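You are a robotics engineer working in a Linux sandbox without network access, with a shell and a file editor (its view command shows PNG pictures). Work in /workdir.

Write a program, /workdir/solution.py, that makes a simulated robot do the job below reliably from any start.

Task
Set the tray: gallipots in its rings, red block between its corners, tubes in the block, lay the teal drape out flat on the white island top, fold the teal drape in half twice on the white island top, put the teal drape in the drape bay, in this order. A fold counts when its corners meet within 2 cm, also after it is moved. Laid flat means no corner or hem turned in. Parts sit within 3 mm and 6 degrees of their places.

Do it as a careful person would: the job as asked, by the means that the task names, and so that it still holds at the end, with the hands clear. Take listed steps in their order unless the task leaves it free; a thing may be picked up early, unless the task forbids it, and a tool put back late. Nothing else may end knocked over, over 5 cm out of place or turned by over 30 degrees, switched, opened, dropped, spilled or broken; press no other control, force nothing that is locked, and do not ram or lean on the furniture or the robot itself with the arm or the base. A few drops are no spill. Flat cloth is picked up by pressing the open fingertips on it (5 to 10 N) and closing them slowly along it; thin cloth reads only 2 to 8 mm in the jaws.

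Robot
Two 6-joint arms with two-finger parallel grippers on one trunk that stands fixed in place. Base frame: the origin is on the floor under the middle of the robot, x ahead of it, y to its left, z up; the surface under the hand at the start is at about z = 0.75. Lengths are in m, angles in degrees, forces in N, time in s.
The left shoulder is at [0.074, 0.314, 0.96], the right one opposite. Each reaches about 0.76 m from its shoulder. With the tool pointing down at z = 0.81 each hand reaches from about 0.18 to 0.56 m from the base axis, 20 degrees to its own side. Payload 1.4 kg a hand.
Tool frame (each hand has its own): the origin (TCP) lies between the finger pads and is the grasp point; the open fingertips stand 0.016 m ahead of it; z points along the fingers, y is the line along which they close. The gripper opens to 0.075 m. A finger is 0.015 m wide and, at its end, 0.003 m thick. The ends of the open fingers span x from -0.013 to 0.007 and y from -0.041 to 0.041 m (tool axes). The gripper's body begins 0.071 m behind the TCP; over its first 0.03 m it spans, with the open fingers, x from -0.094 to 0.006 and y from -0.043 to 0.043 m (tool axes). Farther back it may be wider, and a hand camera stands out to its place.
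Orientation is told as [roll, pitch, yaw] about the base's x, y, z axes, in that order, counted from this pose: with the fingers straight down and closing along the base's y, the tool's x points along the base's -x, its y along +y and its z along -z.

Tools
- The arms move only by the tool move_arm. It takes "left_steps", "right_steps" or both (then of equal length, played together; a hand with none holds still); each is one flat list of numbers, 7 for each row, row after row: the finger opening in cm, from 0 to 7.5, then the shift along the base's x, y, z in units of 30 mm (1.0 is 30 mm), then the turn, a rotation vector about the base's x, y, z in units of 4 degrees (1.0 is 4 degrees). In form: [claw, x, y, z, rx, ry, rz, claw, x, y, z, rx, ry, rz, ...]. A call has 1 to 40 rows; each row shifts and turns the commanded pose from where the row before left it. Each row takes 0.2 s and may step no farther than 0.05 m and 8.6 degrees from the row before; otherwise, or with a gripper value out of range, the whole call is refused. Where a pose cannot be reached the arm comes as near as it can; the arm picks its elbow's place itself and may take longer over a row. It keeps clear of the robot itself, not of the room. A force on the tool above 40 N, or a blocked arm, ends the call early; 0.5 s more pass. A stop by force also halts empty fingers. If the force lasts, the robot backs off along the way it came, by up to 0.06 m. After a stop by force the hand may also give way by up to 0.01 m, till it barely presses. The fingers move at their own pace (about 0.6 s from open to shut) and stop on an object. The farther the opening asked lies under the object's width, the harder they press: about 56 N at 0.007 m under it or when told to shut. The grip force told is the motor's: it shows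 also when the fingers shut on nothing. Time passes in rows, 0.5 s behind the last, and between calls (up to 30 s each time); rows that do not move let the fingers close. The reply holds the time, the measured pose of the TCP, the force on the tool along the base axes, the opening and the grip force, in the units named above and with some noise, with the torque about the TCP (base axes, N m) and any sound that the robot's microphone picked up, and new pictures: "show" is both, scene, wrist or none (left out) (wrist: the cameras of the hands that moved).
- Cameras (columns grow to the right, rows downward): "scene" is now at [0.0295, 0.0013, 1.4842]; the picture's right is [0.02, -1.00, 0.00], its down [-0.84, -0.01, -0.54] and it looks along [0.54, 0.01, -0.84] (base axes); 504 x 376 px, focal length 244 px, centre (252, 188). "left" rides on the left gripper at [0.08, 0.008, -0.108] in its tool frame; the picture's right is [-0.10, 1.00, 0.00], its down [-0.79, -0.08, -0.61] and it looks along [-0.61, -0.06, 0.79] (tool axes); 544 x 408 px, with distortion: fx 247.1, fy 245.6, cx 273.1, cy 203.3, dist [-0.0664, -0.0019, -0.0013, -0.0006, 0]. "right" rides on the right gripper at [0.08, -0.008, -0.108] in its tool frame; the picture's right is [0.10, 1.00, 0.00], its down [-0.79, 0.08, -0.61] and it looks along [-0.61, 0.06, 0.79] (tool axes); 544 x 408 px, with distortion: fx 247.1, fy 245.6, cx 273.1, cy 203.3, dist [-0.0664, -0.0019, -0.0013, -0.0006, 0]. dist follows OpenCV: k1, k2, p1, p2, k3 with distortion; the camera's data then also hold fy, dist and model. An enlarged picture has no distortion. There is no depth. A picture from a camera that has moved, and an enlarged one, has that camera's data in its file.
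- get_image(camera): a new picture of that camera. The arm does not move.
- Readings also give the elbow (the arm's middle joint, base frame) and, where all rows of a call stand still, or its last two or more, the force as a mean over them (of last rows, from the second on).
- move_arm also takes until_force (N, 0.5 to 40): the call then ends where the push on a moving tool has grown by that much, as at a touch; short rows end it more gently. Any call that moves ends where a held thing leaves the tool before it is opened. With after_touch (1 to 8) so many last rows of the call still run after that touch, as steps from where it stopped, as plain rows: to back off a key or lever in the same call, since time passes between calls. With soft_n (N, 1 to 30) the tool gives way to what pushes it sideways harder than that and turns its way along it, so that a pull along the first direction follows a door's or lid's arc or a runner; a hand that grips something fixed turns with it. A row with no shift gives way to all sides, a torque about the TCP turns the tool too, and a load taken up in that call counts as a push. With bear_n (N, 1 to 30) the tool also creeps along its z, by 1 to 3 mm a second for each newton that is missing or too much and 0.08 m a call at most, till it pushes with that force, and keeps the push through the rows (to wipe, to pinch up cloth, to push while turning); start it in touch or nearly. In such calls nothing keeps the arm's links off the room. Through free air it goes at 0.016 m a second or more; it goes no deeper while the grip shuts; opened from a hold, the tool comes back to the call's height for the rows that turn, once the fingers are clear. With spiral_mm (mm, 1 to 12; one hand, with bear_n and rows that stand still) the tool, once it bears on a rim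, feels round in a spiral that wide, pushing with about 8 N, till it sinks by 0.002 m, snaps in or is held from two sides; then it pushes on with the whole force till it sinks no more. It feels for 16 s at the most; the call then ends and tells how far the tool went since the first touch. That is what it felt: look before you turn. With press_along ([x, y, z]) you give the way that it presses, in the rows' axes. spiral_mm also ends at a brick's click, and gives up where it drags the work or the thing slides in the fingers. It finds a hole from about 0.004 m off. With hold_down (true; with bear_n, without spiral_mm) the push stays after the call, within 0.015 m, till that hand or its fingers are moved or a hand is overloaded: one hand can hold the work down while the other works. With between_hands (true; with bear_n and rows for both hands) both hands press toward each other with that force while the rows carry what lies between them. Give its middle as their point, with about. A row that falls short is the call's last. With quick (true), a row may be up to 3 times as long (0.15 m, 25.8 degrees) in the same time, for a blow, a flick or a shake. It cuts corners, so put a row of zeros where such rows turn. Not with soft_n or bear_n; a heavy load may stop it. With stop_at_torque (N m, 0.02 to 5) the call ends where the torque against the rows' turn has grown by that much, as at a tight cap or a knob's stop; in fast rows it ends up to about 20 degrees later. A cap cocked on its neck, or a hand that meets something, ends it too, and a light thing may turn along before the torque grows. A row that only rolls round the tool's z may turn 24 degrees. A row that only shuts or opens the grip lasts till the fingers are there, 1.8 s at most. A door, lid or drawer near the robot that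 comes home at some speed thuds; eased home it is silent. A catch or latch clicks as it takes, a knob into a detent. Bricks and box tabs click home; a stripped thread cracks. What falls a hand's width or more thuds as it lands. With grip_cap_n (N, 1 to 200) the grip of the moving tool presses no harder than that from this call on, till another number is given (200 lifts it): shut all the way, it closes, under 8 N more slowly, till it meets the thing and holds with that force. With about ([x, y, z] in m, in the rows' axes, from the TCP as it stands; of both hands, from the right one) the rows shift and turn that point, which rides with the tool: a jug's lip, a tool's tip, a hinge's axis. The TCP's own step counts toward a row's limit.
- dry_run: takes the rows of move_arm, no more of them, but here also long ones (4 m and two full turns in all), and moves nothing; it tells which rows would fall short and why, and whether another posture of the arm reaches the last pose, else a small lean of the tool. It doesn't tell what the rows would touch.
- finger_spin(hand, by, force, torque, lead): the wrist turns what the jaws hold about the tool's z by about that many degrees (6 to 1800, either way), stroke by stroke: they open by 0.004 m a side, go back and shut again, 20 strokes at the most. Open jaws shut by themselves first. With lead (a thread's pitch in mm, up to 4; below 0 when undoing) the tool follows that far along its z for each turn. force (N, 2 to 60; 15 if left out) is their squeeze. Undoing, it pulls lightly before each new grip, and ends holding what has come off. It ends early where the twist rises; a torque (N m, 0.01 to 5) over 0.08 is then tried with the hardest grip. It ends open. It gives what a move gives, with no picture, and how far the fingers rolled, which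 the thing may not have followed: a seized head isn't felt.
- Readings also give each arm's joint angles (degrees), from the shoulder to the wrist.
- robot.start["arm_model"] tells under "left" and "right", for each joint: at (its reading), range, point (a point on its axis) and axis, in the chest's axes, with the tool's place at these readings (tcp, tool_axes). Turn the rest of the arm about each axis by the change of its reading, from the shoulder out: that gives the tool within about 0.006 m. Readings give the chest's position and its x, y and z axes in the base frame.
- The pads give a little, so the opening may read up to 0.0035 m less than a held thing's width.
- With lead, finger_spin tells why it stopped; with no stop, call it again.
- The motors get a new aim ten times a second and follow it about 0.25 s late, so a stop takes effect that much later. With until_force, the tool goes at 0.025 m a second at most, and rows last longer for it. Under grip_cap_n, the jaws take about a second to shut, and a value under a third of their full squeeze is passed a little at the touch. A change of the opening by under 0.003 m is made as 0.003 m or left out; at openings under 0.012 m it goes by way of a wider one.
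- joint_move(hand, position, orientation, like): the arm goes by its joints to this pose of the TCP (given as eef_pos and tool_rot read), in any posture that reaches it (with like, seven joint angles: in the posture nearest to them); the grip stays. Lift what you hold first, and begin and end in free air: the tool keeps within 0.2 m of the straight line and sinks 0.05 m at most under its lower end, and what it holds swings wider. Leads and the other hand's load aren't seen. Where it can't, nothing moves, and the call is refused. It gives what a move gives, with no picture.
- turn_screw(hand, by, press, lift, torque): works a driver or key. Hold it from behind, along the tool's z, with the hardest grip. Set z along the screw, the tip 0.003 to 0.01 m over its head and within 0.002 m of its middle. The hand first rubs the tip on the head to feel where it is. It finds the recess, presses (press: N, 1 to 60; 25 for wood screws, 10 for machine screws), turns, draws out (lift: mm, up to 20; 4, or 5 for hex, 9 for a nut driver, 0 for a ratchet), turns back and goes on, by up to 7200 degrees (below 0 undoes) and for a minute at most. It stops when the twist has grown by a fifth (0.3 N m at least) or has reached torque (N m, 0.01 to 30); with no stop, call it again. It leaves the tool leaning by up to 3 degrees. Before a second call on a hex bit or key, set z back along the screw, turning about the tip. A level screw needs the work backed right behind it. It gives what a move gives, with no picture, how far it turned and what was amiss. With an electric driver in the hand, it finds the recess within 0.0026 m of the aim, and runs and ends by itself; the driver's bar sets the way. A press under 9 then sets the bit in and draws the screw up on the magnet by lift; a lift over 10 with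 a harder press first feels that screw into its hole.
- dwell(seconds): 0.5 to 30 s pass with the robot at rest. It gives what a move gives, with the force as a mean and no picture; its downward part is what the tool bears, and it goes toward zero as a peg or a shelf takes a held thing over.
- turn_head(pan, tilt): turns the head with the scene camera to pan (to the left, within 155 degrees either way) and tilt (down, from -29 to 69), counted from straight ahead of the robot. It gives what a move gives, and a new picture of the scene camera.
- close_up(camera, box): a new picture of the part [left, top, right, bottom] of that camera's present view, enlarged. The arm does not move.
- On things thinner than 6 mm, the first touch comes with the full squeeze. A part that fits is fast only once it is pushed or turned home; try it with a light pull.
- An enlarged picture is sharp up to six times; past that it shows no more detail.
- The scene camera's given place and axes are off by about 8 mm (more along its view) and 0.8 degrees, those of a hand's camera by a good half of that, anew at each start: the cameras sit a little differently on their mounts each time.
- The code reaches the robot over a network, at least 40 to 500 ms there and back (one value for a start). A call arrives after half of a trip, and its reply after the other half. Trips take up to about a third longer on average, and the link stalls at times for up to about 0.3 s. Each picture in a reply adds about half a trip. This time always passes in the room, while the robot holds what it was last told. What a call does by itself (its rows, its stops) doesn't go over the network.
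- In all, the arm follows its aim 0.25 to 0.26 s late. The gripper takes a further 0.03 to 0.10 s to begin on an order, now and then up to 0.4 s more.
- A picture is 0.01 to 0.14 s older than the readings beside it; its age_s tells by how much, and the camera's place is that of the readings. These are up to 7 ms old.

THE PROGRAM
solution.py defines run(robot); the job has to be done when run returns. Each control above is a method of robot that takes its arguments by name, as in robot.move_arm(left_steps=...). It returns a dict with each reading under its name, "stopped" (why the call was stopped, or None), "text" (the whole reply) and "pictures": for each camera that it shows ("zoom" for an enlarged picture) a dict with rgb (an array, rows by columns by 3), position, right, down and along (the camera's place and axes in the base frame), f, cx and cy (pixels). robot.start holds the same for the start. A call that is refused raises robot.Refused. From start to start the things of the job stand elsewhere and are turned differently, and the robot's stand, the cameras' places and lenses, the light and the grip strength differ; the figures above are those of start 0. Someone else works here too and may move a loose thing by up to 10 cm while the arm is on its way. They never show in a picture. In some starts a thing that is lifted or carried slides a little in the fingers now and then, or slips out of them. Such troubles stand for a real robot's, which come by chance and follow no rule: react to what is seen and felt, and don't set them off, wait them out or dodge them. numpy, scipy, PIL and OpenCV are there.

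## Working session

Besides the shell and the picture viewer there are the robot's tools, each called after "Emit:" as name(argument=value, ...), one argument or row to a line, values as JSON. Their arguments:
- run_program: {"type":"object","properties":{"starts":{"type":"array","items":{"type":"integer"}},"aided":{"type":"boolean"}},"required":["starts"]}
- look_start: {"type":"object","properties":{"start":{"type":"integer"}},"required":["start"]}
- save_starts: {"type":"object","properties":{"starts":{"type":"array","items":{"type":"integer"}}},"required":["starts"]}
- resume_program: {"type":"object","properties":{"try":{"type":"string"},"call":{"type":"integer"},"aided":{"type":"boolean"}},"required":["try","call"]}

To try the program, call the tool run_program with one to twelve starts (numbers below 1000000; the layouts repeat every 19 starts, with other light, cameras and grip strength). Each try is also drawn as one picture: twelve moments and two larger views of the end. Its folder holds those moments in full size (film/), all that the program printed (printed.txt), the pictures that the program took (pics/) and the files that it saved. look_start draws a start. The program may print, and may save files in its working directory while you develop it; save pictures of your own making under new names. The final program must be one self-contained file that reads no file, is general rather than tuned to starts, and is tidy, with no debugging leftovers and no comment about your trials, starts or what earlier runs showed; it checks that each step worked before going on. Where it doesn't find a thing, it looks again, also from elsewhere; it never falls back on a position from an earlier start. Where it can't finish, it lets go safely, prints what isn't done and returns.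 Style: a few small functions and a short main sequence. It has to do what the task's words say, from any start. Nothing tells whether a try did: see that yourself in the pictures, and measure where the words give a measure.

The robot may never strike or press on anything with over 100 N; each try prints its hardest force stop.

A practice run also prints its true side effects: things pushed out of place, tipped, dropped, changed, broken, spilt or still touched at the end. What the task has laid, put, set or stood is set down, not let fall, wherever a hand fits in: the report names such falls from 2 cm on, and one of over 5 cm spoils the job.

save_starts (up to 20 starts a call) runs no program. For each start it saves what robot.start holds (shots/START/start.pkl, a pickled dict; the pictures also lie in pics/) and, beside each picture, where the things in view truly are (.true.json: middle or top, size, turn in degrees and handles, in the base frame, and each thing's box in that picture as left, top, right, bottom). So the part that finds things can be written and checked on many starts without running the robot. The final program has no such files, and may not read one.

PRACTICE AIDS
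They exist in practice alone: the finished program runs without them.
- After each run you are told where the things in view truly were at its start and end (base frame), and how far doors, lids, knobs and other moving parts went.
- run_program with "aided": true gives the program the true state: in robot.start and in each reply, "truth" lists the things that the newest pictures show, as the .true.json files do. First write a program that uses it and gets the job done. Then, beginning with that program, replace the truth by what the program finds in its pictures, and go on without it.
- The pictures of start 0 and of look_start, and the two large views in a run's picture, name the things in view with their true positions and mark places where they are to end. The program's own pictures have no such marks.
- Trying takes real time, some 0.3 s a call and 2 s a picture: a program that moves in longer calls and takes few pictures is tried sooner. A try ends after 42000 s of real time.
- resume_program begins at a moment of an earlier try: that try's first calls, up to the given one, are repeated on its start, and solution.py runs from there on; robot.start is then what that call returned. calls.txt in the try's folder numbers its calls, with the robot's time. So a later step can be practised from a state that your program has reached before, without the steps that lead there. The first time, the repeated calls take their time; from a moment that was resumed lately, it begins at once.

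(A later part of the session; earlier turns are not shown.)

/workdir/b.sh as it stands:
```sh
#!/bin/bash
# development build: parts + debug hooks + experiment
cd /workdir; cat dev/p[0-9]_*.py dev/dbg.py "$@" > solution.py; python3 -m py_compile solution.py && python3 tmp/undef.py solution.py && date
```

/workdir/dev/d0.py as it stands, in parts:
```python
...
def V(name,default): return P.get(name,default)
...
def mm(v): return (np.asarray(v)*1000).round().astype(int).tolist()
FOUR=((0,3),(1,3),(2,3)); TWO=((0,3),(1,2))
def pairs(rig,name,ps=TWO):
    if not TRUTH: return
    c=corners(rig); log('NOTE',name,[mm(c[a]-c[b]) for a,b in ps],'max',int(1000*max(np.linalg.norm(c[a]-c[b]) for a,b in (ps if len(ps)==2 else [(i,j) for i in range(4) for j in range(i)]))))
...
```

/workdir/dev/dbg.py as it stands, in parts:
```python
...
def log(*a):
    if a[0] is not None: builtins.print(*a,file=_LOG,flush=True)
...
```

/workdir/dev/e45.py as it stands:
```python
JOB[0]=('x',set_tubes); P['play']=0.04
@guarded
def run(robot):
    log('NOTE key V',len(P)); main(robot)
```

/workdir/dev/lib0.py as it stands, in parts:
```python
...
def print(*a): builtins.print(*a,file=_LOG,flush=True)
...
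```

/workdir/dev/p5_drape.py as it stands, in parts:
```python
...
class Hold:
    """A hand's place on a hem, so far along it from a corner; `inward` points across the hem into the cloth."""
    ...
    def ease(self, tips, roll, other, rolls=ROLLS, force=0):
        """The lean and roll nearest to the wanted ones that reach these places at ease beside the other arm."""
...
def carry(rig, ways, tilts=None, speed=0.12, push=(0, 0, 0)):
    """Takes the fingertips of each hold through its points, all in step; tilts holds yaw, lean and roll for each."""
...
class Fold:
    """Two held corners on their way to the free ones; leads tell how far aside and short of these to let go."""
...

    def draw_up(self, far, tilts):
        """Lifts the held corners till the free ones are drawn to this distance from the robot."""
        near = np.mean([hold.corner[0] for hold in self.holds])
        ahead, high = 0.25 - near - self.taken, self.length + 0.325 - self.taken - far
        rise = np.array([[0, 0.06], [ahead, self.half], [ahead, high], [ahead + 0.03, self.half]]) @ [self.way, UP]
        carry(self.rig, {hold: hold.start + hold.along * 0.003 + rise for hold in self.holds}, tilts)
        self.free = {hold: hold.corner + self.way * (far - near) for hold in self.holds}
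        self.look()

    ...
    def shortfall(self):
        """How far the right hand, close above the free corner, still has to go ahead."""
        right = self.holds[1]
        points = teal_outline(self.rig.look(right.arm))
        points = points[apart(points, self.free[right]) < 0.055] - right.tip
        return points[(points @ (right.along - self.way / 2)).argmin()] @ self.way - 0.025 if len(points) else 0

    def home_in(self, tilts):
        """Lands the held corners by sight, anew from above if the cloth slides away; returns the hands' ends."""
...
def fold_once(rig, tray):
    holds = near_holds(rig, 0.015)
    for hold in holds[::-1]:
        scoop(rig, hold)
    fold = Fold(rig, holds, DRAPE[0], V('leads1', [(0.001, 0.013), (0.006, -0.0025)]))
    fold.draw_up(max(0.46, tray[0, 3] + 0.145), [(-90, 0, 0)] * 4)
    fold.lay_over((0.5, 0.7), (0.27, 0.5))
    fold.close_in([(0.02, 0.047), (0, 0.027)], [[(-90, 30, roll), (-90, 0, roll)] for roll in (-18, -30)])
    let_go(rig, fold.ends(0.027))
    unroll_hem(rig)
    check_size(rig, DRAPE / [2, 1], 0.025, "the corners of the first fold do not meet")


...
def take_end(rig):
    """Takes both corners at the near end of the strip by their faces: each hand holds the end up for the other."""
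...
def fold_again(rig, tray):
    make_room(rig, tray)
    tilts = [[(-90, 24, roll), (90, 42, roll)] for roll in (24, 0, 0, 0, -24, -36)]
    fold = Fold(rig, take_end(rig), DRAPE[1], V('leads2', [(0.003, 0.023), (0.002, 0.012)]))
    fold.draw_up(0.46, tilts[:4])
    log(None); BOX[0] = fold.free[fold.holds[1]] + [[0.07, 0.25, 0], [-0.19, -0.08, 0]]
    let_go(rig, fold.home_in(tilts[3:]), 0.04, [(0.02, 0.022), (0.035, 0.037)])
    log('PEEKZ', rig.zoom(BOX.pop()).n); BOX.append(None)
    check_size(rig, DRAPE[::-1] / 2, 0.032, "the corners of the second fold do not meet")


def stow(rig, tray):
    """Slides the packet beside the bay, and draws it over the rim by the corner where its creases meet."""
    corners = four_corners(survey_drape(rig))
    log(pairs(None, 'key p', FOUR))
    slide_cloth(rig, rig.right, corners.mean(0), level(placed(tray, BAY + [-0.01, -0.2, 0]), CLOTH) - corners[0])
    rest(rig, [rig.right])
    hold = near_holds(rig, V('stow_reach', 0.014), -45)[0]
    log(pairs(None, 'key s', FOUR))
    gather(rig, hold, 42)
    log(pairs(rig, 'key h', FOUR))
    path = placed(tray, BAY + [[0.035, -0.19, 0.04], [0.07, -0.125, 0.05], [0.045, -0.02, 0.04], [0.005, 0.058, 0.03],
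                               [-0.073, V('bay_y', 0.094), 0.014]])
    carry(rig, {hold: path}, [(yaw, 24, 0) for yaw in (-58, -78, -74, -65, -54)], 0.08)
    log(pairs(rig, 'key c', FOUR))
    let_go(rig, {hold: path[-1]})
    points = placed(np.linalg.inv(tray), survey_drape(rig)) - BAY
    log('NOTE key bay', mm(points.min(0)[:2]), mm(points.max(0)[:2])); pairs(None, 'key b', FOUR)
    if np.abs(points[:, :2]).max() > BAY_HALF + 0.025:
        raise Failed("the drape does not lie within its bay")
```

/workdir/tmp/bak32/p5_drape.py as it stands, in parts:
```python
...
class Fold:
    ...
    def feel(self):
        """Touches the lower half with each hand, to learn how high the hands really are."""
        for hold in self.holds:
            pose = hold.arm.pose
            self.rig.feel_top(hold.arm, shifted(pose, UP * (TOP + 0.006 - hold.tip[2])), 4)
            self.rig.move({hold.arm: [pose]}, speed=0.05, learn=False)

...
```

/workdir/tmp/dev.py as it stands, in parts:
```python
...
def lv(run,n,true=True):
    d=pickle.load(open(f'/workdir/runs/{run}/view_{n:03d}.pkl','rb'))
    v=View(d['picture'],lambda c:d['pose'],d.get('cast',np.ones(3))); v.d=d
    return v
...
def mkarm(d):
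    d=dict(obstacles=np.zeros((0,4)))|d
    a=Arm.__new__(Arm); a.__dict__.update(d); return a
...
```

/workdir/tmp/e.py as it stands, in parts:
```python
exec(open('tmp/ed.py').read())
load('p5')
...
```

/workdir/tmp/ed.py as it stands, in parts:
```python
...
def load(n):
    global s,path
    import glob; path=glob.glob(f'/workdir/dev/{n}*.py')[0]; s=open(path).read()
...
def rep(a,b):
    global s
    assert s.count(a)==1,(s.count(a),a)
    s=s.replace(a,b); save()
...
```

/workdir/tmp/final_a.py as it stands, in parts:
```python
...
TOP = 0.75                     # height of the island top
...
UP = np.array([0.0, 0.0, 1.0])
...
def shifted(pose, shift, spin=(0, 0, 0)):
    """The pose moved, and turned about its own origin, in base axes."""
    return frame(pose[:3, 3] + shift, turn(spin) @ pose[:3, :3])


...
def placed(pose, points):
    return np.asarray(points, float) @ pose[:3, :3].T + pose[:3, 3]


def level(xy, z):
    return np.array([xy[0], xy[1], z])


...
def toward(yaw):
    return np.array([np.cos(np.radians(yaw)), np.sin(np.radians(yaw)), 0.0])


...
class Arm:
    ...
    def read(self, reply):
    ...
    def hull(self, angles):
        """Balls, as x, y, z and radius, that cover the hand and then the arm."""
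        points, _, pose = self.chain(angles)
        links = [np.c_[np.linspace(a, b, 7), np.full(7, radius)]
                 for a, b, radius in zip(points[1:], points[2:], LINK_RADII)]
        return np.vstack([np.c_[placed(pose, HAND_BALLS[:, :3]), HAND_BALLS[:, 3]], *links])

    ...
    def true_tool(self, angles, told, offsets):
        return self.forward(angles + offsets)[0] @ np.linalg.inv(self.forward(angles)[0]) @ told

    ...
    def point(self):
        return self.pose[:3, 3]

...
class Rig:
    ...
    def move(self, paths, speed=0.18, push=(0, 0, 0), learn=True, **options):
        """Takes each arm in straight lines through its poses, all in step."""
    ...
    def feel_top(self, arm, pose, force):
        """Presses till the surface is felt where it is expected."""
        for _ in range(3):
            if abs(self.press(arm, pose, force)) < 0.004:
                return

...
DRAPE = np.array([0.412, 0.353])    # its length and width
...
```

```bash
cd /workdir && cat > tmp/z11.py <<'E'
exec(open('/workdir/tmp/dev.py').read())
import re
for s in (187,151,173,193,181):
    run=f'161_start{s}'; T=open(f'runs/{run}/log.txt').read(); v=lv(run,int(re.findall(r'PEEKM (\d+)',T)[-1]))
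    L,R=[mkarm(x) for x in v.d['state']]
    for a,o,yaw,lean in ((L,R,-90,24),(R,L,90,42)):
        tip=placed(a.pose,[0,0,.016]); h=Hold(a,tip,None,0,toward(-3),yaw,lean); hull=o.hull(o.angles+o.offsets)
        print(s,a.side,np.degrees(a.angles).round(),[[int(x) for x in h.ease([level(tip,TOP+z)-[dx,0,0]],-36,hull)] for z,dx in ((.035,0),(.018,0),(.003,0),(.003,.03))])
E
python3 tmp/z11.py
```

```text
187 left [ 48.  66.  48.  48.  77. -45.] [[24, 6], [24, 6], [24, 6], [24, 0]]
187 right [ -7.  58.  71.  75.  50. -99.] [[42, -24], [42, -24], [42, -24], [42, -30]]
151 left [ 50.  64.  50.  49.  77. -42.] [[24, 6], [24, 6], [24, 6], [24, 0]]
151 right [ -9.  61.  73.  78.  43. -96.] [[48, -24], [48, -24], [42, -24], [42, -30]]
173 left [ 53.  67.  46.  43.  81. -39.] [[24, 18], [30, 6], [24, 12], [24, 6]]
173 right [-11.  58.  73.  78.  50. -98.] [[42, -18], [48, -18], [42, -18], [42, -24]]
193 left [ 47.  62.  53.  43.  72. -29.] [[30, -6], [30, -12], [24, -6], [24, -12]]
193 right [ -2.  64.  61.  79.  53. -99.] [[42, -30], [42, -30], [42, -30], [42, -36]]
181 left [ 54.  64.  53.  33.  85. -46.] [[24, 18], [24, 18], [24, 18], [24, 12]]
181 right [-16.  54.  78.  78.  52. -97.] [[42, -18], [42, -24], [42, -24], [42, -30]]
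```

```bash
cd /workdir && cp dev/p5_drape.py tmp/p5_w35.py && cat tmp/ed.py && python3 - <<'E'
exec(open('tmp/ed.py').read())
load('p5')
rep('''    def draw_up(self, far, tilts):
''','''    def feel(self, tilts):
        """Touches the top with each hand, tilted as it is to land, to learn how high it then really is."""
        path = np.array([[0, 0.035], [-0.005, 0.04], [-0.01, 0.04]]) @ [self.way, UP]
        carry(self.rig, {hold: hold.start + hold.along * 0.003 + path for hold in self.holds}, tilts)
        for hold in self.holds:
            pose = hold.arm.pose
            log(None); before = hold.arm.offsets
            self.rig.feel_top(hold.arm, shifted(pose, UP * (TOP + 0.006 - hold.tip[2]) - self.way * 0.01), 4)
            self.rig.move({hold.arm: [pose]}, speed=0.08, learn=False)
            log('NOTE key felt', hold.arm.side[0], mm(hold.arm.point[2] - hold.arm.true_tool(hold.arm.angles, hold.arm.told, before)[2, 3]))

    def draw_up(self, far, tilts):
''')
rep('''    tilts = [[(-90, 24, roll), (90, 42, roll)] for roll in (24, 0, 0, 0, -24, -36)]
    fold = Fold(rig, take_end(rig), DRAPE[1], V('leads2', [(0.003, 0.023), (0.002, 0.012)]))
    fold.draw_up(0.46, tilts[:4])
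''','''    tilts = [[(-90, 24, roll), (90, 42, roll)] for roll in (24, 0, -24, -36)]
    fold = Fold(rig, take_end(rig), DRAPE[1], V('leads2', [(0.003, 0.026), (0.002, 0.014)]))
    fold.feel(tilts[:3])
    fold.draw_up(0.46, tilts[1:2] * 4)
''')
rep("fold.home_in(tilts[3:])","fold.home_in(tilts[1:])")
rep("@ self.way - 0.025 if len","@ self.way - 0.0275 if len")
rep("(0.006, -0.0025)]","(0.008, -0.001)]")
rep('''    log(pairs(rig, 'key h', FOUR))
''','''    log(pairs(rig, 'key h', FOUR))
    hold.inward = tray[:3, 0]
''')
E
git diff --stat 2>/dev/null | tail -1; diff tmp/p5_w35.py dev/p5_drape.py | head -50; ./b.sh dev/d0.py dev/e45.py
```

```text
import re
def load(n):
    global s,path
    import glob; path=glob.glob(f'/workdir/dev/{n}*.py')[0]; s=open(path).read()
def save(): open(path,'w').write(s)
def rep(a,b):
    global s
    assert s.count(a)==1,(s.count(a),a)
    s=s.replace(a,b); save()
def cut(name,new=''):
    global s
    m=re.search(rf'^def {name}\(.*?(?=^[^\s]|\Z)',s[:],re.S|re.M); s=s[:m.start()]+(new.strip('\n')+'\n\n\n' if new else '')+s[m.end():]; save()
387a388,398
>     def feel(self, tilts):
>         """Touches the top with each hand, tilted as it is to land, to learn how high it then really is."""
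>         path = np.array([[0, 0.035], [-0.005, 0.04], [-0.01, 0.04]]) @ [self.way, UP]
>         carry(self.rig, {hold: hold.start + hold.along * 0.003 + path for hold in self.holds}, tilts)
>         for hold in self.holds:
>             pose = hold.arm.pose
>             log(None); before = hold.arm.offsets
>             self.rig.feel_top(hold.arm, shifted(pose, UP * (TOP + 0.006 - hold.tip[2]) - self.way * 0.01), 4)
>             self.rig.move({hold.arm: [pose]}, speed=0.08, learn=False)
>             log('NOTE key felt', hold.arm.side[0], mm(hold.arm.point[2] - hold.arm.true_tool(hold.arm.angles, hold.arm.told, before)[2, 3]))
> 
457c468
<         return points[(points @ (right.along - self.way / 2)).argmin()] @ self.way - 0.025 if len(points) else 0
---
>         return points[(points @ (right.along - self.way / 2)).argmin()] @ self.way - 0.0275 if len(points) else 0
516c527
<     fold = Fold(rig, holds, DRAPE[0], V('leads1', [(0.001, 0.013), (0.006, -0.0025)]))
---
>     fold = Fold(rig, holds, DRAPE[0], V('leads1', [(0.001, 0.013), (0.008, -0.001)]))
582,584c593,596
<     tilts = [[(-90, 24, roll), (90, 42, roll)] for roll in (24, 0, 0, 0, -24, -36)]
<     fold = Fold(rig, take_end(rig), DRAPE[1], V('leads2', [(0.003, 0.023), (0.002, 0.012)]))
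<     fold.draw_up(0.46, tilts[:4])
---
>     tilts = [[(-90, 24, roll), (90, 42, roll)] for roll in (24, 0, -24, -36)]
>     fold = Fold(rig, take_end(rig), DRAPE[1], V('leads2', [(0.003, 0.026), (0.002, 0.014)]))
>     fold.feel(tilts[:3])
>     fold.draw_up(0.46, tilts[1:2] * 4)
586c598
<     let_go(rig, fold.home_in(tilts[3:]), 0.04, [(0.02, 0.022), (0.035, 0.037)])
---
>     let_go(rig, fold.home_in(tilts[1:]), 0.04, [(0.02, 0.022), (0.035, 0.037)])
600a613
>     hold.inward = tray[:3, 0]
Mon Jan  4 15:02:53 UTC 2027
```

Emit:
run_program(
  starts=[187,191,193,168,151,160,157,164,173,181,188,145],
  aided=true,
)

```text
start 187: the program ran to its end; ended at 422 s after 251 calls; force stops 0; side effects: none; picture: runs/162_start187/film.png
truly, at the start (base frame, m): steel gallipot middle [0.262, 0.363, 0.765], turned -61.0 degrees; steel gallipot middle [0.371, 0.385, 0.765], turned -90.0 degrees; red tube block middle [0.444, 0.384, 0.764], turned -98.0 degrees; flushing tube middle [0.533, 0.353, 0.794], turned -83.0 degrees; flushing tube middle [0.577, 0.358, 0.794], turned -83.0 degrees; teal drape middle [0.407, -0.274, 0.756], its own corners [[0.333, -0.114, 0.751], [0.246, -0.456, 0.751], [0.464, -0.411, 0.751], [0.549, -0.084, 0.751]], 48% lying open; drape bay top [0.486, 0.18, 0.754], turned -90.0 degrees; transfer tray middle [0.428, 0.18, 0.76], turned -90.0 degrees; island labels drawer middle [0.36, 0.115, 0.617], slid to 0.0 (shut 0.0, open 0.361); white tube stand middle [0.555, 0.356, 0.763], turned -83.0 degrees
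truly, at the end (base frame, m): steel gallipot middle [0.262, 0.363, 0.765], turned -61.0 degrees; steel gallipot middle [0.371, 0.385, 0.765], turned -90.0 degrees; red tube block middle [0.444, 0.384, 0.764], turned -98.0 degrees; flushing tube middle [0.533, 0.353, 0.794], turned -83.0 degrees; flushing tube middle [0.577, 0.358, 0.794], turned -83.0 degrees; teal drape middle [0.48, 0.186, 0.761], its own corners [[0.56, 0.078, 0.757], [0.555, 0.081, 0.758], [0.556, 0.085, 0.76], [0.55, 0.074, 0.755]], 25% lying open; white island top top [0.475, -0.165, 0.75], turned -90.0 degrees; drape bay top [0.486, 0.18, 0.754], turned -90.0 degrees; island denuding drawer middle [0.36, -0.495, 0.617], slid to 0.0 (shut 0.0, open 0.361); yellow carry incubator lid middle [0.329, -0.905, 0.913], turned to -0.0 degrees (shut 0.0, open 95.0); yellow carry incubator middle [0.34, -0.905, 0.838], turned 90.0 degrees; yellow carry incubator power switch middle [0.472, -0.843, 0.807], turned to -11.0 degrees (shut -11.0, open 11.0)
truly, parts that move: island labels drawer slides from 0 (shut) to 361 (open) mm: 0 at the start, 0 to 0 on the way, 0 at the end; island denuding drawer slides from 0 (shut) to 361 (open) mm: 0 at the start, 0 to 0 on the way, 0 at the end; yellow carry incubator lid turns from 0 (shut) to 95 (open) degrees: -0 at the start, -0 to -0 on the way, -0 at the end; island tissue drawer slides from 0 (shut) to 361 (open) mm: 0 at the start, 0 to 0 on the way, 0 at the end; island blocks drawer slides from 0 (shut) to 361 (open) mm: 0 at the start, 0 to 0 on the way, 0 at the end; yellow carry incubator latch turns from 0 (shut) to 90 (open) degrees: 0 at the start, 0 to 0 on the way, 0 at the end; island fourth cable flap turns from 0 (shut) to 95 (open) degrees: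 -0 at the start, -0 to -0 on the way, -0 at the end; island third cable flap turns from 0 (shut) to 95 (open) degrees: -0 at the start, -0 to -0 on the way, -0 at the end

start 191: the program ran to its end; ended at 471 s after 251 calls; force stops 0; side effects: none; picture: runs/162_start191/film.png
truly, at the start (base frame, m): steel gallipot middle [0.282, 0.377, 0.765], turned 84.0 degrees; steel gallipot middle [0.344, 0.351, 0.765], turned -84.0 degrees; red tube block middle [0.429, 0.376, 0.764], turned -93.0 degrees; flushing tube middle [0.496, 0.386, 0.794], turned -88.0 degrees; flushing tube middle [0.54, 0.387, 0.794], turned -88.0 degrees; teal drape middle [0.413, -0.225, 0.756], its own corners [[0.325, -0.072, 0.751], [0.269, -0.42, 0.751], [0.482, -0.356, 0.751], [0.538, -0.023, 0.752]], 47% lying open; white island top top [0.475, -0.165, 0.75], turned -90.0 degrees; drape bay top [0.486, 0.18, 0.754], turned -90.0 degrees; white tube stand middle [0.518, 0.387, 0.763], turned -88.0 degrees; transfer tray middle [0.428, 0.18, 0.76], turned -90.0 degrees; island labels drawer middle [0.36, 0.115, 0.617], slid to 0.0 (shut 0.0, open 0.361)
truly, at the end (base frame, m): steel gallipot middle [0.282, 0.377, 0.765], turned 84.0 degrees; steel gallipot middle [0.344, 0.351, 0.765], turned -84.0 degrees; red tube block middle [0.429, 0.376, 0.764], turned -93.0 degrees; flushing tube middle [0.496, 0.386, 0.794], turned -88.0 degrees; flushing tube middle [0.54, 0.387, 0.794], turned -88.0 degrees; teal drape middle [0.489, 0.188, 0.759], its own corners [[0.576, 0.084, 0.758], [0.581, 0.093, 0.758], [0.571, 0.098, 0.762], [0.57, 0.083, 0.755]], 26% lying open; white island top top [0.475, -0.165, 0.75], turned -90.0 degrees; drape bay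 top [0.486, 0.18, 0.754], turned -90.0 degrees; island denuding drawer middle [0.36, -0.495, 0.617], slid to 0.0 (shut 0.0, open 0.361); yellow carry incubator lid middle [0.329, -0.905, 0.913], turned to -0.0 degrees (shut 0.0, open 95.0); white tube stand middle [0.518, 0.387, 0.763], turned -88.0 degrees; yellow carry incubator middle [0.34, -0.905, 0.838], turned 90.0 degrees
truly, parts that move: island labels drawer slides from 0 (shut) to 361 (open) mm: 0 at the start, 0 to 0 on the way, 0 at the end; island denuding drawer slides from 0 (shut) to 361 (open) mm: 0 at the start, 0 to 0 on the way, 0 at the end; yellow carry incubator lid turns from 0 (shut) to 95 (open) degrees: -0 at the start, -0 to -0 on the way, -0 at the end; island tissue drawer slides from 0 (shut) to 361 (open) mm: 0 at the start, 0 to 0 on the way, 0 at the end; island blocks drawer slides from 0 (shut) to 361 (open) mm: 0 at the start, 0 to 0 on the way, 0 at the end; yellow carry incubator power switch turns from -11 (shut) to 11 (open) degrees: -11 at the start, -11 to -11 on the way, -11 at the end; island fourth cable flap turns from 0 (shut) to 95 (open) degrees: -0 at the start, -0 to -0 on the way, -0 at the end; island third cable flap turns from 0 (shut) to 95 (open) degrees: -0 at the start, -0 to -0 on the way, -0 at the end

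start 193: the program ran to its end; ended at 423 s after 251 calls; force stops 0; side effects: none; picture: runs/162_start193/film.png
truly, at the start (base frame, m): steel gallipot middle [0.314, 0.423, 0.765], turned 122.0 degrees; steel gallipot middle [0.399, 0.449, 0.765], turned -63.0 degrees; red tube block middle [0.531, 0.421, 0.764], turned -99.0 degrees; flushing tube middle [0.629, 0.447, 0.794], turned -86.0 degrees; flushing tube middle [0.673, 0.45, 0.794], turned -86.0 degrees; teal drape middle [0.429, -0.178, 0.756], its own corners [[0.363, -0.015, 0.751], [0.259, -0.352, 0.751], [0.479, -0.318, 0.751], [0.58, 0.004, 0.751]], 47% lying open; white island top top [0.525, -0.115, 0.75], turned -90.0 degrees; drape bay top [0.536, 0.23, 0.754], turned -90.0 degrees; transfer tray middle [0.478, 0.23, 0.76], turned -90.0 degrees; island labels drawer middle [0.41, 0.165, 0.617], slid to 0.0 (shut 0.0, open 0.361)
truly, at the end (base frame, m): steel gallipot middle [0.314, 0.423, 0.765], turned 122.0 degrees; steel gallipot middle [0.399, 0.449, 0.765], turned -63.0 degrees; red tube block middle [0.531, 0.421, 0.764], turned -99.0 degrees; flushing tube middle [0.629, 0.447, 0.794], turned -86.0 degrees; flushing tube middle [0.673, 0.45, 0.794], turned -86.0 degrees; teal drape middle [0.522, 0.235, 0.76], its own corners [[0.593, 0.124, 0.757], [0.591, 0.127, 0.758], [0.584, 0.123, 0.761], [0.587, 0.113, 0.756]], 25% lying open; white island top top [0.525, -0.115, 0.75], turned -90.0 degrees; drape bay top [0.536, 0.23, 0.754], turned -90.0 degrees; yellow carry incubator lid middle [0.379, -0.855, 0.913], turned to -0.0 degrees (shut 0.0, open 95.0); yellow carry incubator middle [0.39, -0.855, 0.838], turned 90.0 degrees; island denuding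 drawer middle [0.41, -0.445, 0.617], slid to 0.0 (shut 0.0, open 0.361); yellow carry incubator latch middle [0.497, -0.855, 0.933], turned to 0.0 degrees (shut 0.0, open 90.0); yellow carry incubator power switch middle [0.522, -0.793, 0.807], turned to -11.0 degrees (shut -11.0, open 11.0); transfer tray middle [0.478, 0.23, 0.76], turned -90.0 degrees
truly, parts that move: island labels drawer slides from 0 (shut) to 361 (open) mm: 0 at the start, 0 to 0 on the way, 0 at the end; island denuding drawer slides from 0 (shut) to 361 (open) mm: 0 at the start, 0 to 0 on the way, 0 at the end; yellow carry incubator lid turns from 0 (shut) to 95 (open) degrees: -0 at the start, -0 to -0 on the way, -0 at the end; island tissue drawer slides from 0 (shut) to 361 (open) mm: 0 at the start, 0 to 0 on the way, 0 at the end; island blocks drawer slides from 0 (shut) to 361 (open) mm: 0 at the start, 0 to 0 on the way, 0 at the end; yellow carry incubator latch turns from 0 (shut) to 90 (open) degrees: 0 at the start, 0 to 0 on the way, 0 at the end; yellow carry incubator power switch turns from -11 (shut) to 11 (open) degrees: -11 at the start, -11 to -11 on the way, -11 at the end; island fourth cable flap turns from 0 (shut) to 95 (open) degrees: -0 at the start, -0 to -0 on the way, -0 at the end

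start 168: the program ran to its end; ended at 562 s after 263 calls; force stops 0; side effects: none; picture: runs/162_start168/film.png
truly, at the start (base frame, m): steel gallipot middle [0.262, 0.363, 0.765], turned -61.0 degrees; steel gallipot middle [0.371, 0.385, 0.765], turned -90.0 degrees; red tube block middle [0.444, 0.384, 0.764], turned -98.0 degrees; flushing tube middle [0.533, 0.353, 0.794], turned -83.0 degrees; flushing tube middle [0.577, 0.358, 0.794], turned -83.0 degrees; teal drape middle [0.407, -0.274, 0.756], its own corners [[0.333, -0.114, 0.751], [0.246, -0.456, 0.751], [0.464, -0.411, 0.751], [0.549, -0.084, 0.751]], 48% lying open; white island top top [0.475, -0.165, 0.75], turned -90.0 degrees; drape bay top [0.486, 0.18, 0.754], turned -90.0 degrees; transfer tray middle [0.428, 0.18, 0.76], turned -90.0 degrees; white tube stand middle [0.555, 0.356, 0.763], turned -83.0 degrees; island labels drawer middle [0.36, 0.115, 0.617], slid to 0.0 (shut 0.0, open 0.361)
truly, at the end (base frame, m): steel gallipot middle [0.262, 0.363, 0.765], turned -61.0 degrees; steel gallipot middle [0.371, 0.385, 0.765], turned -90.0 degrees; red tube block middle [0.444, 0.384, 0.764], turned -98.0 degrees; flushing tube middle [0.533, 0.353, 0.794], turned -83.0 degrees; flushing tube middle [0.577, 0.358, 0.794], turned -83.0 degrees; teal drape middle [0.479, 0.187, 0.759], its own corners [[0.543, 0.075, 0.756], [0.567, 0.076, 0.755], [0.554, 0.083, 0.759], [0.543, 0.082, 0.755]], 26% lying open; white island top top [0.475, -0.165, 0.75], turned -90.0 degrees; drape bay top [0.486, 0.18, 0.754], turned -90.0 degrees; island denuding drawer middle [0.36, -0.495, 0.617], slid to 0.0 (shut 0.0, open 0.361); yellow carry incubator lid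 middle [0.329, -0.905, 0.913], turned to -0.0 degrees (shut 0.0, open 95.0); yellow carry incubator middle [0.34, -0.905, 0.838], turned 90.0 degrees; yellow carry incubator power switch middle [0.472, -0.843, 0.807], turned to -11.0 degrees (shut -11.0, open 11.0); yellow carry incubator latch middle [0.447, -0.905, 0.933], turned to 0.0 degrees (shut 0.0, open 90.0)
truly, parts that move: island labels drawer slides from 0 (shut) to 361 (open) mm: 0 at the start, 0 to 0 on the way, 0 at the end; island denuding drawer slides from 0 (shut) to 361 (open) mm: 0 at the start, 0 to 0 on the way, 0 at the end; yellow carry incubator lid turns from 0 (shut) to 95 (open) degrees: -0 at the start, -0 to -0 on the way, -0 at the end; island tissue drawer slides from 0 (shut) to 361 (open) mm: 0 at the start, 0 to 0 on the way, 0 at the end; island blocks drawer slides from 0 (shut) to 361 (open) mm: 0 at the start, 0 to 0 on the way, 0 at the end; island fourth cable flap turns from 0 (shut) to 95 (open) degrees: -0 at the start, -0 to -0 on the way, -0 at the end; island third cable flap turns from 0 (shut) to 95 (open) degrees: -0 at the start, -0 to -0 on the way, -0 at the end; yellow carry incubator power switch turns from -11 (shut) to 11 (open) degrees: -11 at the start, -11 to -11 on the way, -11 at the end

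start 151: the program ran to its end; ended at 444 s after 259 calls; force stops 0; side effects: none; picture: runs/162_start151/film.png
truly, at the start (base frame, m): steel gallipot middle [0.264, 0.394, 0.765], turned 2.0 degrees; steel gallipot middle [0.339, 0.383, 0.765], turned -96.0 degrees; red tube block middle [0.463, 0.364, 0.764], turned -113.0 degrees; flushing tube middle [0.559, 0.379, 0.794], turned -73.0 degrees; flushing tube middle [0.601, 0.392, 0.794], turned -73.0 degrees; teal drape middle [0.411, -0.253, 0.756], its own corners [[0.267, -0.152, 0.751], [0.363, -0.491, 0.751], [0.529, -0.342, 0.751], [0.439, -0.018, 0.751]], 48% lying open; white island top top [0.475, -0.165, 0.75], turned -90.0 degrees; drape bay top [0.486, 0.18, 0.754], turned -90.0 degrees; transfer tray middle [0.428, 0.18, 0.76], turned -90.0 degrees; island labels drawer middle [0.36, 0.115, 0.617], slid to 0.0 (shut 0.0, open 0.361)
truly, at the end (base frame, m): steel gallipot middle [0.264, 0.394, 0.765], turned 2.0 degrees; steel gallipot middle [0.339, 0.383, 0.765], turned -96.0 degrees; red tube block middle [0.463, 0.364, 0.764], turned -113.0 degrees; flushing tube middle [0.559, 0.379, 0.794], turned -73.0 degrees; flushing tube middle [0.601, 0.392, 0.794], turned -73.0 degrees; teal drape middle [0.474, 0.188, 0.761], its own corners [[0.553, 0.085, 0.757], [0.558, 0.087, 0.758], [0.544, 0.082, 0.763], [0.553, 0.082, 0.755]], 25% lying open; white island top top [0.475, -0.165, 0.75], turned -90.0 degrees; drape bay top [0.486, 0.18, 0.754], turned -90.0 degrees; island denuding drawer middle [0.36, -0.495, 0.617], slid to 0.0 (shut 0.0, open 0.361); yellow carry incubator lid middle [0.329, -0.905, 0.913], turned to -0.0 degrees (shut 0.0, open 95.0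); yellow carry incubator middle [0.34, -0.905, 0.838], turned 90.0 degrees
truly, parts that move: island labels drawer slides from 0 (shut) to 361 (open) mm: 0 at the start, 0 to 0 on the way, 0 at the end; island denuding drawer slides from 0 (shut) to 361 (open) mm: 0 at the start, 0 to 0 on the way, 0 at the end; yellow carry incubator lid turns from 0 (shut) to 95 (open) degrees: -0 at the start, -0 to -0 on the way, -0 at the end; island tissue drawer slides from 0 (shut) to 361 (open) mm: 0 at the start, 0 to 0 on the way, 0 at the end; island blocks drawer slides from 0 (shut) to 361 (open) mm: 0 at the start, 0 to 0 on the way, 0 at the end; yellow carry incubator latch turns from 0 (shut) to 90 (open) degrees: 0 at the start, 0 to 0 on the way, 0 at the end; island fourth cable flap turns from 0 (shut) to 95 (open) degrees: -0 at the start, -0 to -0 on the way, -0 at the end; island third cable flap turns from 0 (shut) to 95 (open) degrees: -0 at the start, -0 to -0 on the way, -0 at the end

start 160: the program ran to its end; ended at 493 s after 255 calls; force stops 0; side effects: none; picture: runs/162_start160/film.png
truly, at the start (base frame, m): steel gallipot middle [0.248, 0.361, 0.765], turned -91.0 degrees; steel gallipot middle [0.371, 0.371, 0.765], turned -70.0 degrees; red tube block middle [0.494, 0.393, 0.764], turned -120.0 degrees; flushing tube middle [0.58, 0.377, 0.794], turned -67.0 degrees; flushing tube middle [0.621, 0.395, 0.794], turned -67.0 degrees; teal drape middle [0.418, -0.247, 0.756], its own corners [[0.322, -0.099, 0.751], [0.283, -0.45, 0.751], [0.492, -0.375, 0.751], [0.533, -0.041, 0.751]], 48% lying open; white island top top [0.475, -0.165, 0.75], turned -90.0 degrees; drape bay top [0.486, 0.18, 0.754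], turned -90.0 degrees; transfer tray middle [0.428, 0.18, 0.76], turned -90.0 degrees; island labels drawer middle [0.36, 0.115, 0.617], slid to 0.0 (shut 0.0, open 0.361); white tube stand middle [0.6, 0.386, 0.763], turned -67.0 degrees
truly, at the end (base frame, m): steel gallipot middle [0.248, 0.361, 0.765], turned -91.0 degrees; steel gallipot middle [0.371, 0.371, 0.765], turned -70.0 degrees; red tube block middle [0.494, 0.393, 0.764], turned -120.0 degrees; flushing tube middle [0.58, 0.377, 0.794], turned -67.0 degrees; flushing tube middle [0.621, 0.395, 0.794], turned -67.0 degrees; teal drape middle [0.485, 0.185, 0.76], its own corners [[0.578, 0.081, 0.757], [0.575, 0.094, 0.758], [0.57, 0.099, 0.761], [0.574, 0.086, 0.755]], 26% lying open; white island top top [0.475, -0.165, 0.75], turned -90.0 degrees; drape bay top [0.486, 0.18, 0.754], turned -90.0 degrees; island denuding drawer middle [0.36, -0.495, 0.617], slid to 0.0 (shut 0.0, open 0.361); yellow carry incubator lid middle [0.329, -0.905, 0.913], turned to -0.0 degrees (shut 0.0, open 95.0); yellow carry incubator middle [0.34, -0.905, 0.838], turned 90.0 degrees
truly, parts that move: island labels drawer slides from 0 (shut) to 361 (open) mm: 0 at the start, 0 to 0 on the way, 0 at the end; island denuding drawer slides from 0 (shut) to 361 (open) mm: 0 at the start, 0 to 0 on the way, 0 at the end; yellow carry incubator lid turns from 0 (shut) to 95 (open) degrees: -0 at the start, -0 to -0 on the way, -0 at the end; island tissue drawer slides from 0 (shut) to 361 (open) mm: 0 at the start, 0 to 0 on the way, 0 at the end; island blocks drawer slides from 0 (shut) to 361 (open) mm: 0 at the start, 0 to 0 on the way, 0 at the end; island fourth cable flap turns from 0 (shut) to 95 (open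) degrees: -0 at the start, -0 to -0 on the way, -0 at the end; island third cable flap turns from 0 (shut) to 95 (open) degrees: -0 at the start, -0 to -0 on the way, -0 at the end

start 157: the program ran to its end; ended at 488 s after 244 calls; force stops 0; side effects: none; picture: runs/162_start157/film.png
truly, at the start (base frame, m): steel gallipot middle [0.297, 0.436, 0.765], turned -108.0 degrees; steel gallipot middle [0.391, 0.409, 0.765], turned -100.0 degrees; red tube block middle [0.505, 0.425, 0.764], turned -90.0 degrees; flushing tube middle [0.578, 0.427, 0.794], turned -68.0 degrees; flushing tube middle [0.619, 0.443, 0.794], turned -68.0 degrees; teal drape middle [0.461, -0.187, 0.756], its own corners [[0.399, -0.021, 0.751], [0.286, -0.355, 0.751], [0.508, -0.327, 0.751], [0.617, -0.009, 0.751]], 48% lying open; white island top top [0.525, -0.115, 0.75], turned -90.0 degrees; drape bay top [0.536, 0.23, 0.754], turned -90.0 degrees; transfer tray middle [0.478, 0.23, 0.76], turned -90.0 degrees; white tube stand middle [0.599, 0.435, 0.763], turned -68.0 degrees; island labels drawer middle [0.41, 0.165, 0.617], slid to 0.0 (shut 0.0, open 0.361)
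truly, at the end (base frame, m): steel gallipot middle [0.297, 0.436, 0.765], turned -108.0 degrees; steel gallipot middle [0.391, 0.409, 0.765], turned -100.0 degrees; red tube block middle [0.505, 0.425, 0.764], turned -90.0 degrees; flushing tube middle [0.578, 0.427, 0.794], turned -68.0 degrees; flushing tube middle [0.619, 0.443, 0.794], turned -68.0 degrees; teal drape middle [0.528, 0.244, 0.761], its own corners [[0.613, 0.141, 0.756], [0.614, 0.148, 0.758], [0.604, 0.14, 0.76], [0.609, 0.138, 0.756]], 25% lying open; white island top top [0.525, -0.115, 0.75], turned -90.0 degrees; drape bay top [0.536, 0.23, 0.754], turned -90.0 degrees; yellow carry incubator lid middle [0.379, -0.855, 0.913], turned to -0.0 degrees (shut 0.0, open 95.0); yellow carry incubator middle [0.39, -0.855, 0.838], turned 90.0 degrees; island denuding drawer middle [0.41, -0.445, 0.617], slid to 0.0 (shut 0.0, open 0.361)
truly, parts that move: island labels drawer slides from 0 (shut) to 361 (open) mm: 0 at the start, 0 to 0 on the way, 0 at the end; yellow carry incubator lid turns from 0 (shut) to 95 (open) degrees: -0 at the start, -0 to -0 on the way, -0 at the end; island denuding drawer slides from 0 (shut) to 361 (open) mm: 0 at the start, 0 to 0 on the way, 0 at the end; island tissue drawer slides from 0 (shut) to 361 (open) mm: 0 at the start, 0 to 0 on the way, 0 at the end; island fourth cable flap turns from 0 (shut) to 95 (open) degrees: -0 at the start, -0 to -0 on the way, -0 at the end; island blocks drawer slides from 0 (shut) to 361 (open) mm: 0 at the start, 0 to 0 on the way, 0 at the end; island third cable flap turns from 0 (shut) to 95 (open) degrees: -0 at the start, -0 to -0 on the way, -0 at the end

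start 164: the program ran to its end; ended at 448 s after 237 calls; force stops 0; side effects: none; picture: runs/162_start164/film.png
truly, at the start (base frame, m): steel gallipot middle [0.283, 0.428, 0.765], turned 62.0 degrees; steel gallipot middle [0.395, 0.436, 0.765], turned -93.0 degrees; red tube block middle [0.462, 0.448, 0.764], turned -90.0 degrees; flushing tube middle [0.583, 0.406, 0.794], turned -89.0 degrees; flushing tube middle [0.627, 0.407, 0.794], turned -89.0 degrees; teal drape middle [0.436, -0.18, 0.756], its own corners [[0.328, -0.041, 0.751], [0.319, -0.394, 0.751], [0.522, -0.301, 0.751], [0.532, 0.036, 0.751]], 48% lying open; white island top top [0.475, -0.115, 0.75], turned -90.0 degrees; drape bay top [0.486, 0.23, 0.754], turned -90.0 degrees; transfer tray middle [0.428, 0.23, 0.76], turned -90.0 degrees; island labels drawer middle [0.36, 0.165, 0.617], slid to 0.0 (shut 0.0, open 0.361)
truly, at the end (base frame, m): steel gallipot middle [0.283, 0.428, 0.765], turned 62.0 degrees; steel gallipot middle [0.395, 0.436, 0.765], turned -93.0 degrees; red tube block middle [0.462, 0.448, 0.764], turned -90.0 degrees; flushing tube middle [0.583, 0.406, 0.794], turned -89.0 degrees; flushing tube middle [0.627, 0.407, 0.794], turned -89.0 degrees; teal drape middle [0.482, 0.232, 0.76], its own corners [[0.57, 0.135, 0.757], [0.564, 0.125, 0.756], [0.555, 0.126, 0.759], [0.562, 0.133, 0.755]], 25% lying open; white island top top [0.475, -0.115, 0.75], turned -90.0 degrees; drape bay top [0.486, 0.23, 0.754], turned -90.0 degrees; yellow carry incubator lid middle [0.329, -0.855, 0.913], turned to -0.0 degrees (shut 0.0, open 95.0); island denuding drawer middle [0.36, -0.445, 0.617], slid to 0.0 (shut 0.0, open 0.361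); yellow carry incubator middle [0.34, -0.855, 0.838], turned 90.0 degrees; yellow carry incubator power switch middle [0.472, -0.793, 0.807], turned to -11.0 degrees (shut -11.0, open 11.0); transfer tray middle [0.428, 0.23, 0.76], turned -90.0 degrees; yellow carry incubator latch middle [0.447, -0.855, 0.933], turned to 0.0 degrees (shut 0.0, open 90.0)
truly, parts that move: island labels drawer slides from 0 (shut) to 361 (open) mm: 0 at the start, 0 to 0 on the way, 0 at the end; island denuding drawer slides from 0 (shut) to 361 (open) mm: 0 at the start, 0 to 0 on the way, 0 at the end; yellow carry incubator lid turns from 0 (shut) to 95 (open) degrees: -0 at the start, -0 to -0 on the way, -0 at the end; yellow carry incubator latch turns from 0 (shut) to 90 (open) degrees: 0 at the start, 0 to 0 on the way, 0 at the end; island tissue drawer slides from 0 (shut) to 361 (open) mm: 0 at the start, 0 to 0 on the way, 0 at the end; island blocks drawer slides from 0 (shut) to 361 (open) mm: 0 at the start, 0 to 0 on the way, 0 at the end; island fourth cable flap turns from 0 (shut) to 95 (open) degrees: -0 at the start, -0 to -0 on the way, -0 at the end; island third cable flap turns from 0 (shut) to 95 (open) degrees: -0 at the start, -0 to -0 on the way, -0 at the end

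start 173: the program ran to its end; ended at 469 s after 253 calls; force stops 0; side effects: none; picture: runs/162_start173/film.png
truly, at the start (base frame, m): steel gallipot middle [0.286, 0.352, 0.765], turned -104.0 degrees; steel gallipot middle [0.37, 0.327, 0.765], turned -84.0 degrees; red tube block middle [0.484, 0.326, 0.764], turned -111.0 degrees; flushing tube middle [0.573, 0.314, 0.794], turned -62.0 degrees; flushing tube middle [0.612, 0.335, 0.794], turned -62.0 degrees; teal drape middle [0.353, -0.274, 0.756], its own corners [[0.236, -0.142, 0.751], [0.249, -0.494, 0.751], [0.446, -0.39, 0.751], [0.435, -0.053, 0.751]], 48% lying open; white island top top [0.475, -0.215, 0.75], turned -90.0 degrees; drape bay top [0.486, 0.13, 0.754], turned -90.0 degrees; transfer tray middle [0.428, 0.13, 0.76], turned -90.0 degrees; island labels drawer middle [0.36, 0.065, 0.617], slid to 0.0 (shut 0.0, open 0.361)
truly, at the end (base frame, m): steel gallipot middle [0.286, 0.352, 0.765], turned -104.0 degrees; steel gallipot middle [0.37, 0.327, 0.765], turned -84.0 degrees; red tube block middle [0.484, 0.326, 0.764], turned -111.0 degrees; flushing tube middle [0.573, 0.314, 0.794], turned -62.0 degrees; flushing tube middle [0.612, 0.335, 0.794], turned -62.0 degrees; teal drape middle [0.48, 0.137, 0.761], its own corners [[0.571, 0.034, 0.757], [0.569, 0.045, 0.758], [0.558, 0.039, 0.76], [0.564, 0.031, 0.755]], 24% lying open; white island top top [0.475, -0.215, 0.75], turned -90.0 degrees; drape bay top [0.486, 0.13, 0.754], turned -90.0 degrees; island denuding drawer middle [0.36, -0.545, 0.617], slid to 0.0 (shut 0.0, open 0.361)
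truly, parts that move: island labels drawer slides from 0 (shut) to 361 (open) mm: 0 at the start, 0 to 0 on the way, 0 at the end; island denuding drawer slides from 0 (shut) to 361 (open) mm: 0 at the start, 0 to 0 on the way, 0 at the end; yellow carry incubator lid turns from 0 (shut) to 95 (open) degrees: -0 at the start, -0 to -0 on the way, -0 at the end; island tissue drawer slides from 0 (shut) to 361 (open) mm: 0 at the start, 0 to 0 on the way, 0 at the end; island blocks drawer slides from 0 (shut) to 361 (open) mm: 0 at the start, 0 to 0 on the way, 0 at the end; island fourth cable flap turns from 0 (shut) to 95 (open) degrees: -0 at the start, -0 to -0 on the way, -0 at the end; island third cable flap turns from 0 (shut) to 95 (open) degrees: -0 at the start, -0 to -0 on the way, -0 at the end

start 181: the program ran to its end; ended at 480 s after 244 calls; force stops 0; side effects: none; picture: runs/162_start181/film.png
truly, at the start (base frame, m): steel gallipot middle [0.323, 0.312, 0.765], turned 144.0 degrees; steel gallipot middle [0.421, 0.3, 0.765], turned -82.0 degrees; red tube block middle [0.497, 0.337, 0.764], turned -100.0 degrees; flushing tube middle [0.571, 0.342, 0.794], turned -99.0 degrees; flushing tube middle [0.615, 0.335, 0.794], turned -99.0 degrees; teal drape middle [0.485, -0.261, 0.756], its own corners [[0.338, -0.164, 0.751], [0.444, -0.501, 0.751], [0.605, -0.347, 0.751], [0.507, -0.026, 0.751]], 47% lying open; white island top top [0.525, -0.215, 0.75], turned -90.0 degrees; drape bay top [0.536, 0.13, 0.754], turned -90.0 degrees; transfer tray middle [0.478, 0.13, 0.76], turned -90.0 degrees; island labels drawer middle [0.41, 0.065, 0.617], slid to 0.0 (shut 0.0, open 0.361); white tube stand middle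 [0.593, 0.339, 0.763], turned -99.0 degrees
truly, at the end (base frame, m): steel gallipot middle [0.323, 0.312, 0.765], turned 144.0 degrees; steel gallipot middle [0.421, 0.3, 0.765], turned -82.0 degrees; red tube block middle [0.497, 0.337, 0.764], turned -100.0 degrees; flushing tube middle [0.571, 0.342, 0.794], turned -99.0 degrees; flushing tube middle [0.615, 0.335, 0.794], turned -99.0 degrees; teal drape middle [0.532, 0.133, 0.76], its own corners [[0.611, 0.024, 0.758], [0.615, 0.036, 0.758], [0.602, 0.029, 0.761], [0.605, 0.021, 0.755]], 26% lying open; white island top top [0.525, -0.215, 0.75], turned -90.0 degrees; drape bay top [0.536, 0.13, 0.754], turned -90.0 degrees; island denuding drawer middle [0.41, -0.545, 0.617], slid to 0.0 (shut 0.0, open 0.361)
truly, parts that move: island labels drawer slides from 0 (shut) to 361 (open) mm: 0 at the start, 0 to 0 on the way, 0 at the end; island denuding drawer slides from 0 (shut) to 361 (open) mm: 0 at the start, 0 to 0 on the way, 0 at the end; island tissue drawer slides from 0 (shut) to 361 (open) mm: 0 at the start, 0 to 0 on the way, 0 at the end; island blocks drawer slides from 0 (shut) to 361 (open) mm: 0 at the start, 0 to 0 on the way, 0 at the end; island third cable flap turns from 0 (shut) to 95 (open) degrees: -0 at the start, -0 to -0 on the way, -0 at the end; island fourth cable flap turns from 0 (shut) to 95 (open) degrees: -0 at the start, -0 to -0 on the way, -0 at the end

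start 188: the program ran to its end; ended at 413 s after 245 calls; force stops 0; side effects: none; picture: runs/162_start188/film.png
truly, at the start (base frame, m): steel gallipot middle [0.27, 0.384, 0.765], turned -102.0 degrees; steel gallipot middle [0.338, 0.396, 0.765], turned 77.0 degrees; red tube block middle [0.433, 0.363, 0.764], turned -89.0 degrees; flushing tube middle [0.504, 0.361, 0.794], turned -74.0 degrees; flushing tube middle [0.546, 0.373, 0.794], turned -74.0 degrees; teal drape middle [0.376, -0.252, 0.756], its own corners [[0.3, -0.092, 0.751], [0.216, -0.435, 0.751], [0.434, -0.387, 0.751], [0.516, -0.061, 0.751]], 48% lying open; white island top top [0.475, -0.165, 0.75], turned -90.0 degrees; drape bay top [0.486, 0.18, 0.754], turned -90.0 degrees; transfer tray middle [0.428, 0.18, 0.76], turned -90.0 degrees; island labels drawer middle [0.36, 0.115, 0.617], slid to 0.0 (shut 0.0, open 0.361); white tube stand middle [0.525, 0.367, 0.763], turned -74.0 degrees
truly, at the end (base frame, m): steel gallipot middle [0.27, 0.384, 0.765], turned -102.0 degrees; steel gallipot middle [0.338, 0.396, 0.765], turned 77.0 degrees; red tube block middle [0.433, 0.363, 0.764], turned -89.0 degrees; flushing tube middle [0.504, 0.361, 0.794], turned -74.0 degrees; flushing tube middle [0.546, 0.373, 0.794], turned -74.0 degrees; teal drape middle [0.476, 0.187, 0.76], its own corners [[0.55, 0.074, 0.758], [0.558, 0.089, 0.758], [0.553, 0.086, 0.761], [0.546, 0.074, 0.755]], 26% lying open; white island top top [0.475, -0.165, 0.75], turned -90.0 degrees; drape bay top [0.486, 0.18, 0.754], turned -90.0 degrees; island denuding drawer middle [0.36, -0.495, 0.617], slid to 0.0 (shut 0.0, open 0.361); yellow carry incubator lid middle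 [0.329, -0.905, 0.913], turned to -0.0 degrees (shut 0.0, open 95.0); white tube stand middle [0.525, 0.367, 0.763], turned -74.0 degrees; yellow carry incubator middle [0.34, -0.905, 0.838], turned 90.0 degrees
truly, parts that move: island labels drawer slides from 0 (shut) to 361 (open) mm: 0 at the start, 0 to 0 on the way, 0 at the end; island denuding drawer slides from 0 (shut) to 361 (open) mm: 0 at the start, 0 to 0 on the way, 0 at the end; yellow carry incubator lid turns from 0 (shut) to 95 (open) degrees: -0 at the start, -0 to -0 on the way, -0 at the end; island tissue drawer slides from 0 (shut) to 361 (open) mm: 0 at the start, 0 to 0 on the way, 0 at the end; island blocks drawer slides from 0 (shut) to 361 (open) mm: 0 at the start, 0 to 0 on the way, 0 at the end; island fourth cable flap turns from 0 (shut) to 95 (open) degrees: -0 at the start, -0 to -0 on the way, -0 at the end; island third cable flap turns from 0 (shut) to 95 (open) degrees: -0 at the start, -0 to -0 on the way, -0 at the end

start 145: the program ran to its end; ended at 418 s after 246 calls; force stops 0; side effects: none; picture: runs/162_start145/film.png
truly, at the start (base frame, m): steel gallipot middle [0.283, 0.428, 0.765], turned 62.0 degrees; steel gallipot middle [0.395, 0.436, 0.765], turned -93.0 degrees; red tube block middle [0.462, 0.448, 0.764], turned -90.0 degrees; flushing tube middle [0.583, 0.406, 0.794], turned -89.0 degrees; flushing tube middle [0.627, 0.407, 0.794], turned -89.0 degrees; teal drape middle [0.436, -0.18, 0.756], its own corners [[0.328, -0.041, 0.751], [0.319, -0.394, 0.751], [0.522, -0.301, 0.751], [0.532, 0.036, 0.751]], 48% lying open; white island top top [0.475, -0.115, 0.75], turned -90.0 degrees; drape bay top [0.486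, 0.23, 0.754], turned -90.0 degrees; transfer tray middle [0.428, 0.23, 0.76], turned -90.0 degrees; island labels drawer middle [0.36, 0.165, 0.617], slid to 0.0 (shut 0.0, open 0.361)
truly, at the end (base frame, m): steel gallipot middle [0.283, 0.428, 0.765], turned 62.0 degrees; steel gallipot middle [0.395, 0.436, 0.765], turned -93.0 degrees; red tube block middle [0.462, 0.448, 0.764], turned -90.0 degrees; flushing tube middle [0.583, 0.406, 0.794], turned -89.0 degrees; flushing tube middle [0.627, 0.407, 0.794], turned -89.0 degrees; teal drape middle [0.481, 0.237, 0.761], its own corners [[0.563, 0.132, 0.757], [0.566, 0.145, 0.758], [0.553, 0.132, 0.761], [0.56, 0.129, 0.755]], 25% lying open; white island top top [0.475, -0.115, 0.75], turned -90.0 degrees; drape bay top [0.486, 0.23, 0.754], turned -90.0 degrees; yellow carry incubator lid middle [0.329, -0.855, 0.913], turned to -0.0 degrees (shut 0.0, open 95.0); island denuding drawer middle [0.36, -0.445, 0.617], slid to 0.0 (shut 0.0, open 0.361); yellow carry incubator middle [0.34, -0.855, 0.838], turned 90.0 degrees; transfer tray middle [0.428, 0.23, 0.76], turned -90.0 degrees; yellow carry incubator power switch middle [0.472, -0.793, 0.807], turned to -11.0 degrees (shut -11.0, open 11.0); yellow carry incubator latch middle [0.447, -0.855, 0.933], turned to 0.0 degrees (shut 0.0, open 90.0)
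truly, parts that move: island labels drawer slides from 0 (shut) to 361 (open) mm: 0 at the start, 0 to 0 on the way, 0 at the end; island denuding drawer slides from 0 (shut) to 361 (open) mm: 0 at the start, 0 to 0 on the way, 0 at the end; yellow carry incubator lid turns from 0 (shut) to 95 (open) degrees: -0 at the start, -0 to -0 on the way, -0 at the end; yellow carry incubator latch turns from 0 (shut) to 90 (open) degrees: 0 at the start, 0 to 0 on the way, 0 at the end; island tissue drawer slides from 0 (shut) to 361 (open) mm: 0 at the start, 0 to 0 on the way, 0 at the end; island blocks drawer slides from 0 (shut) to 361 (open) mm: 0 at the start, 0 to 0 on the way, 0 at the end; island fourth cable flap turns from 0 (shut) to 95 (open) degrees: -0 at the start, -0 to -0 on the way, -0 at the end; island third cable flap turns from 0 (shut) to 95 (open) degrees: -0 at the start, -0 to -0 on the way, -0 at the end
```

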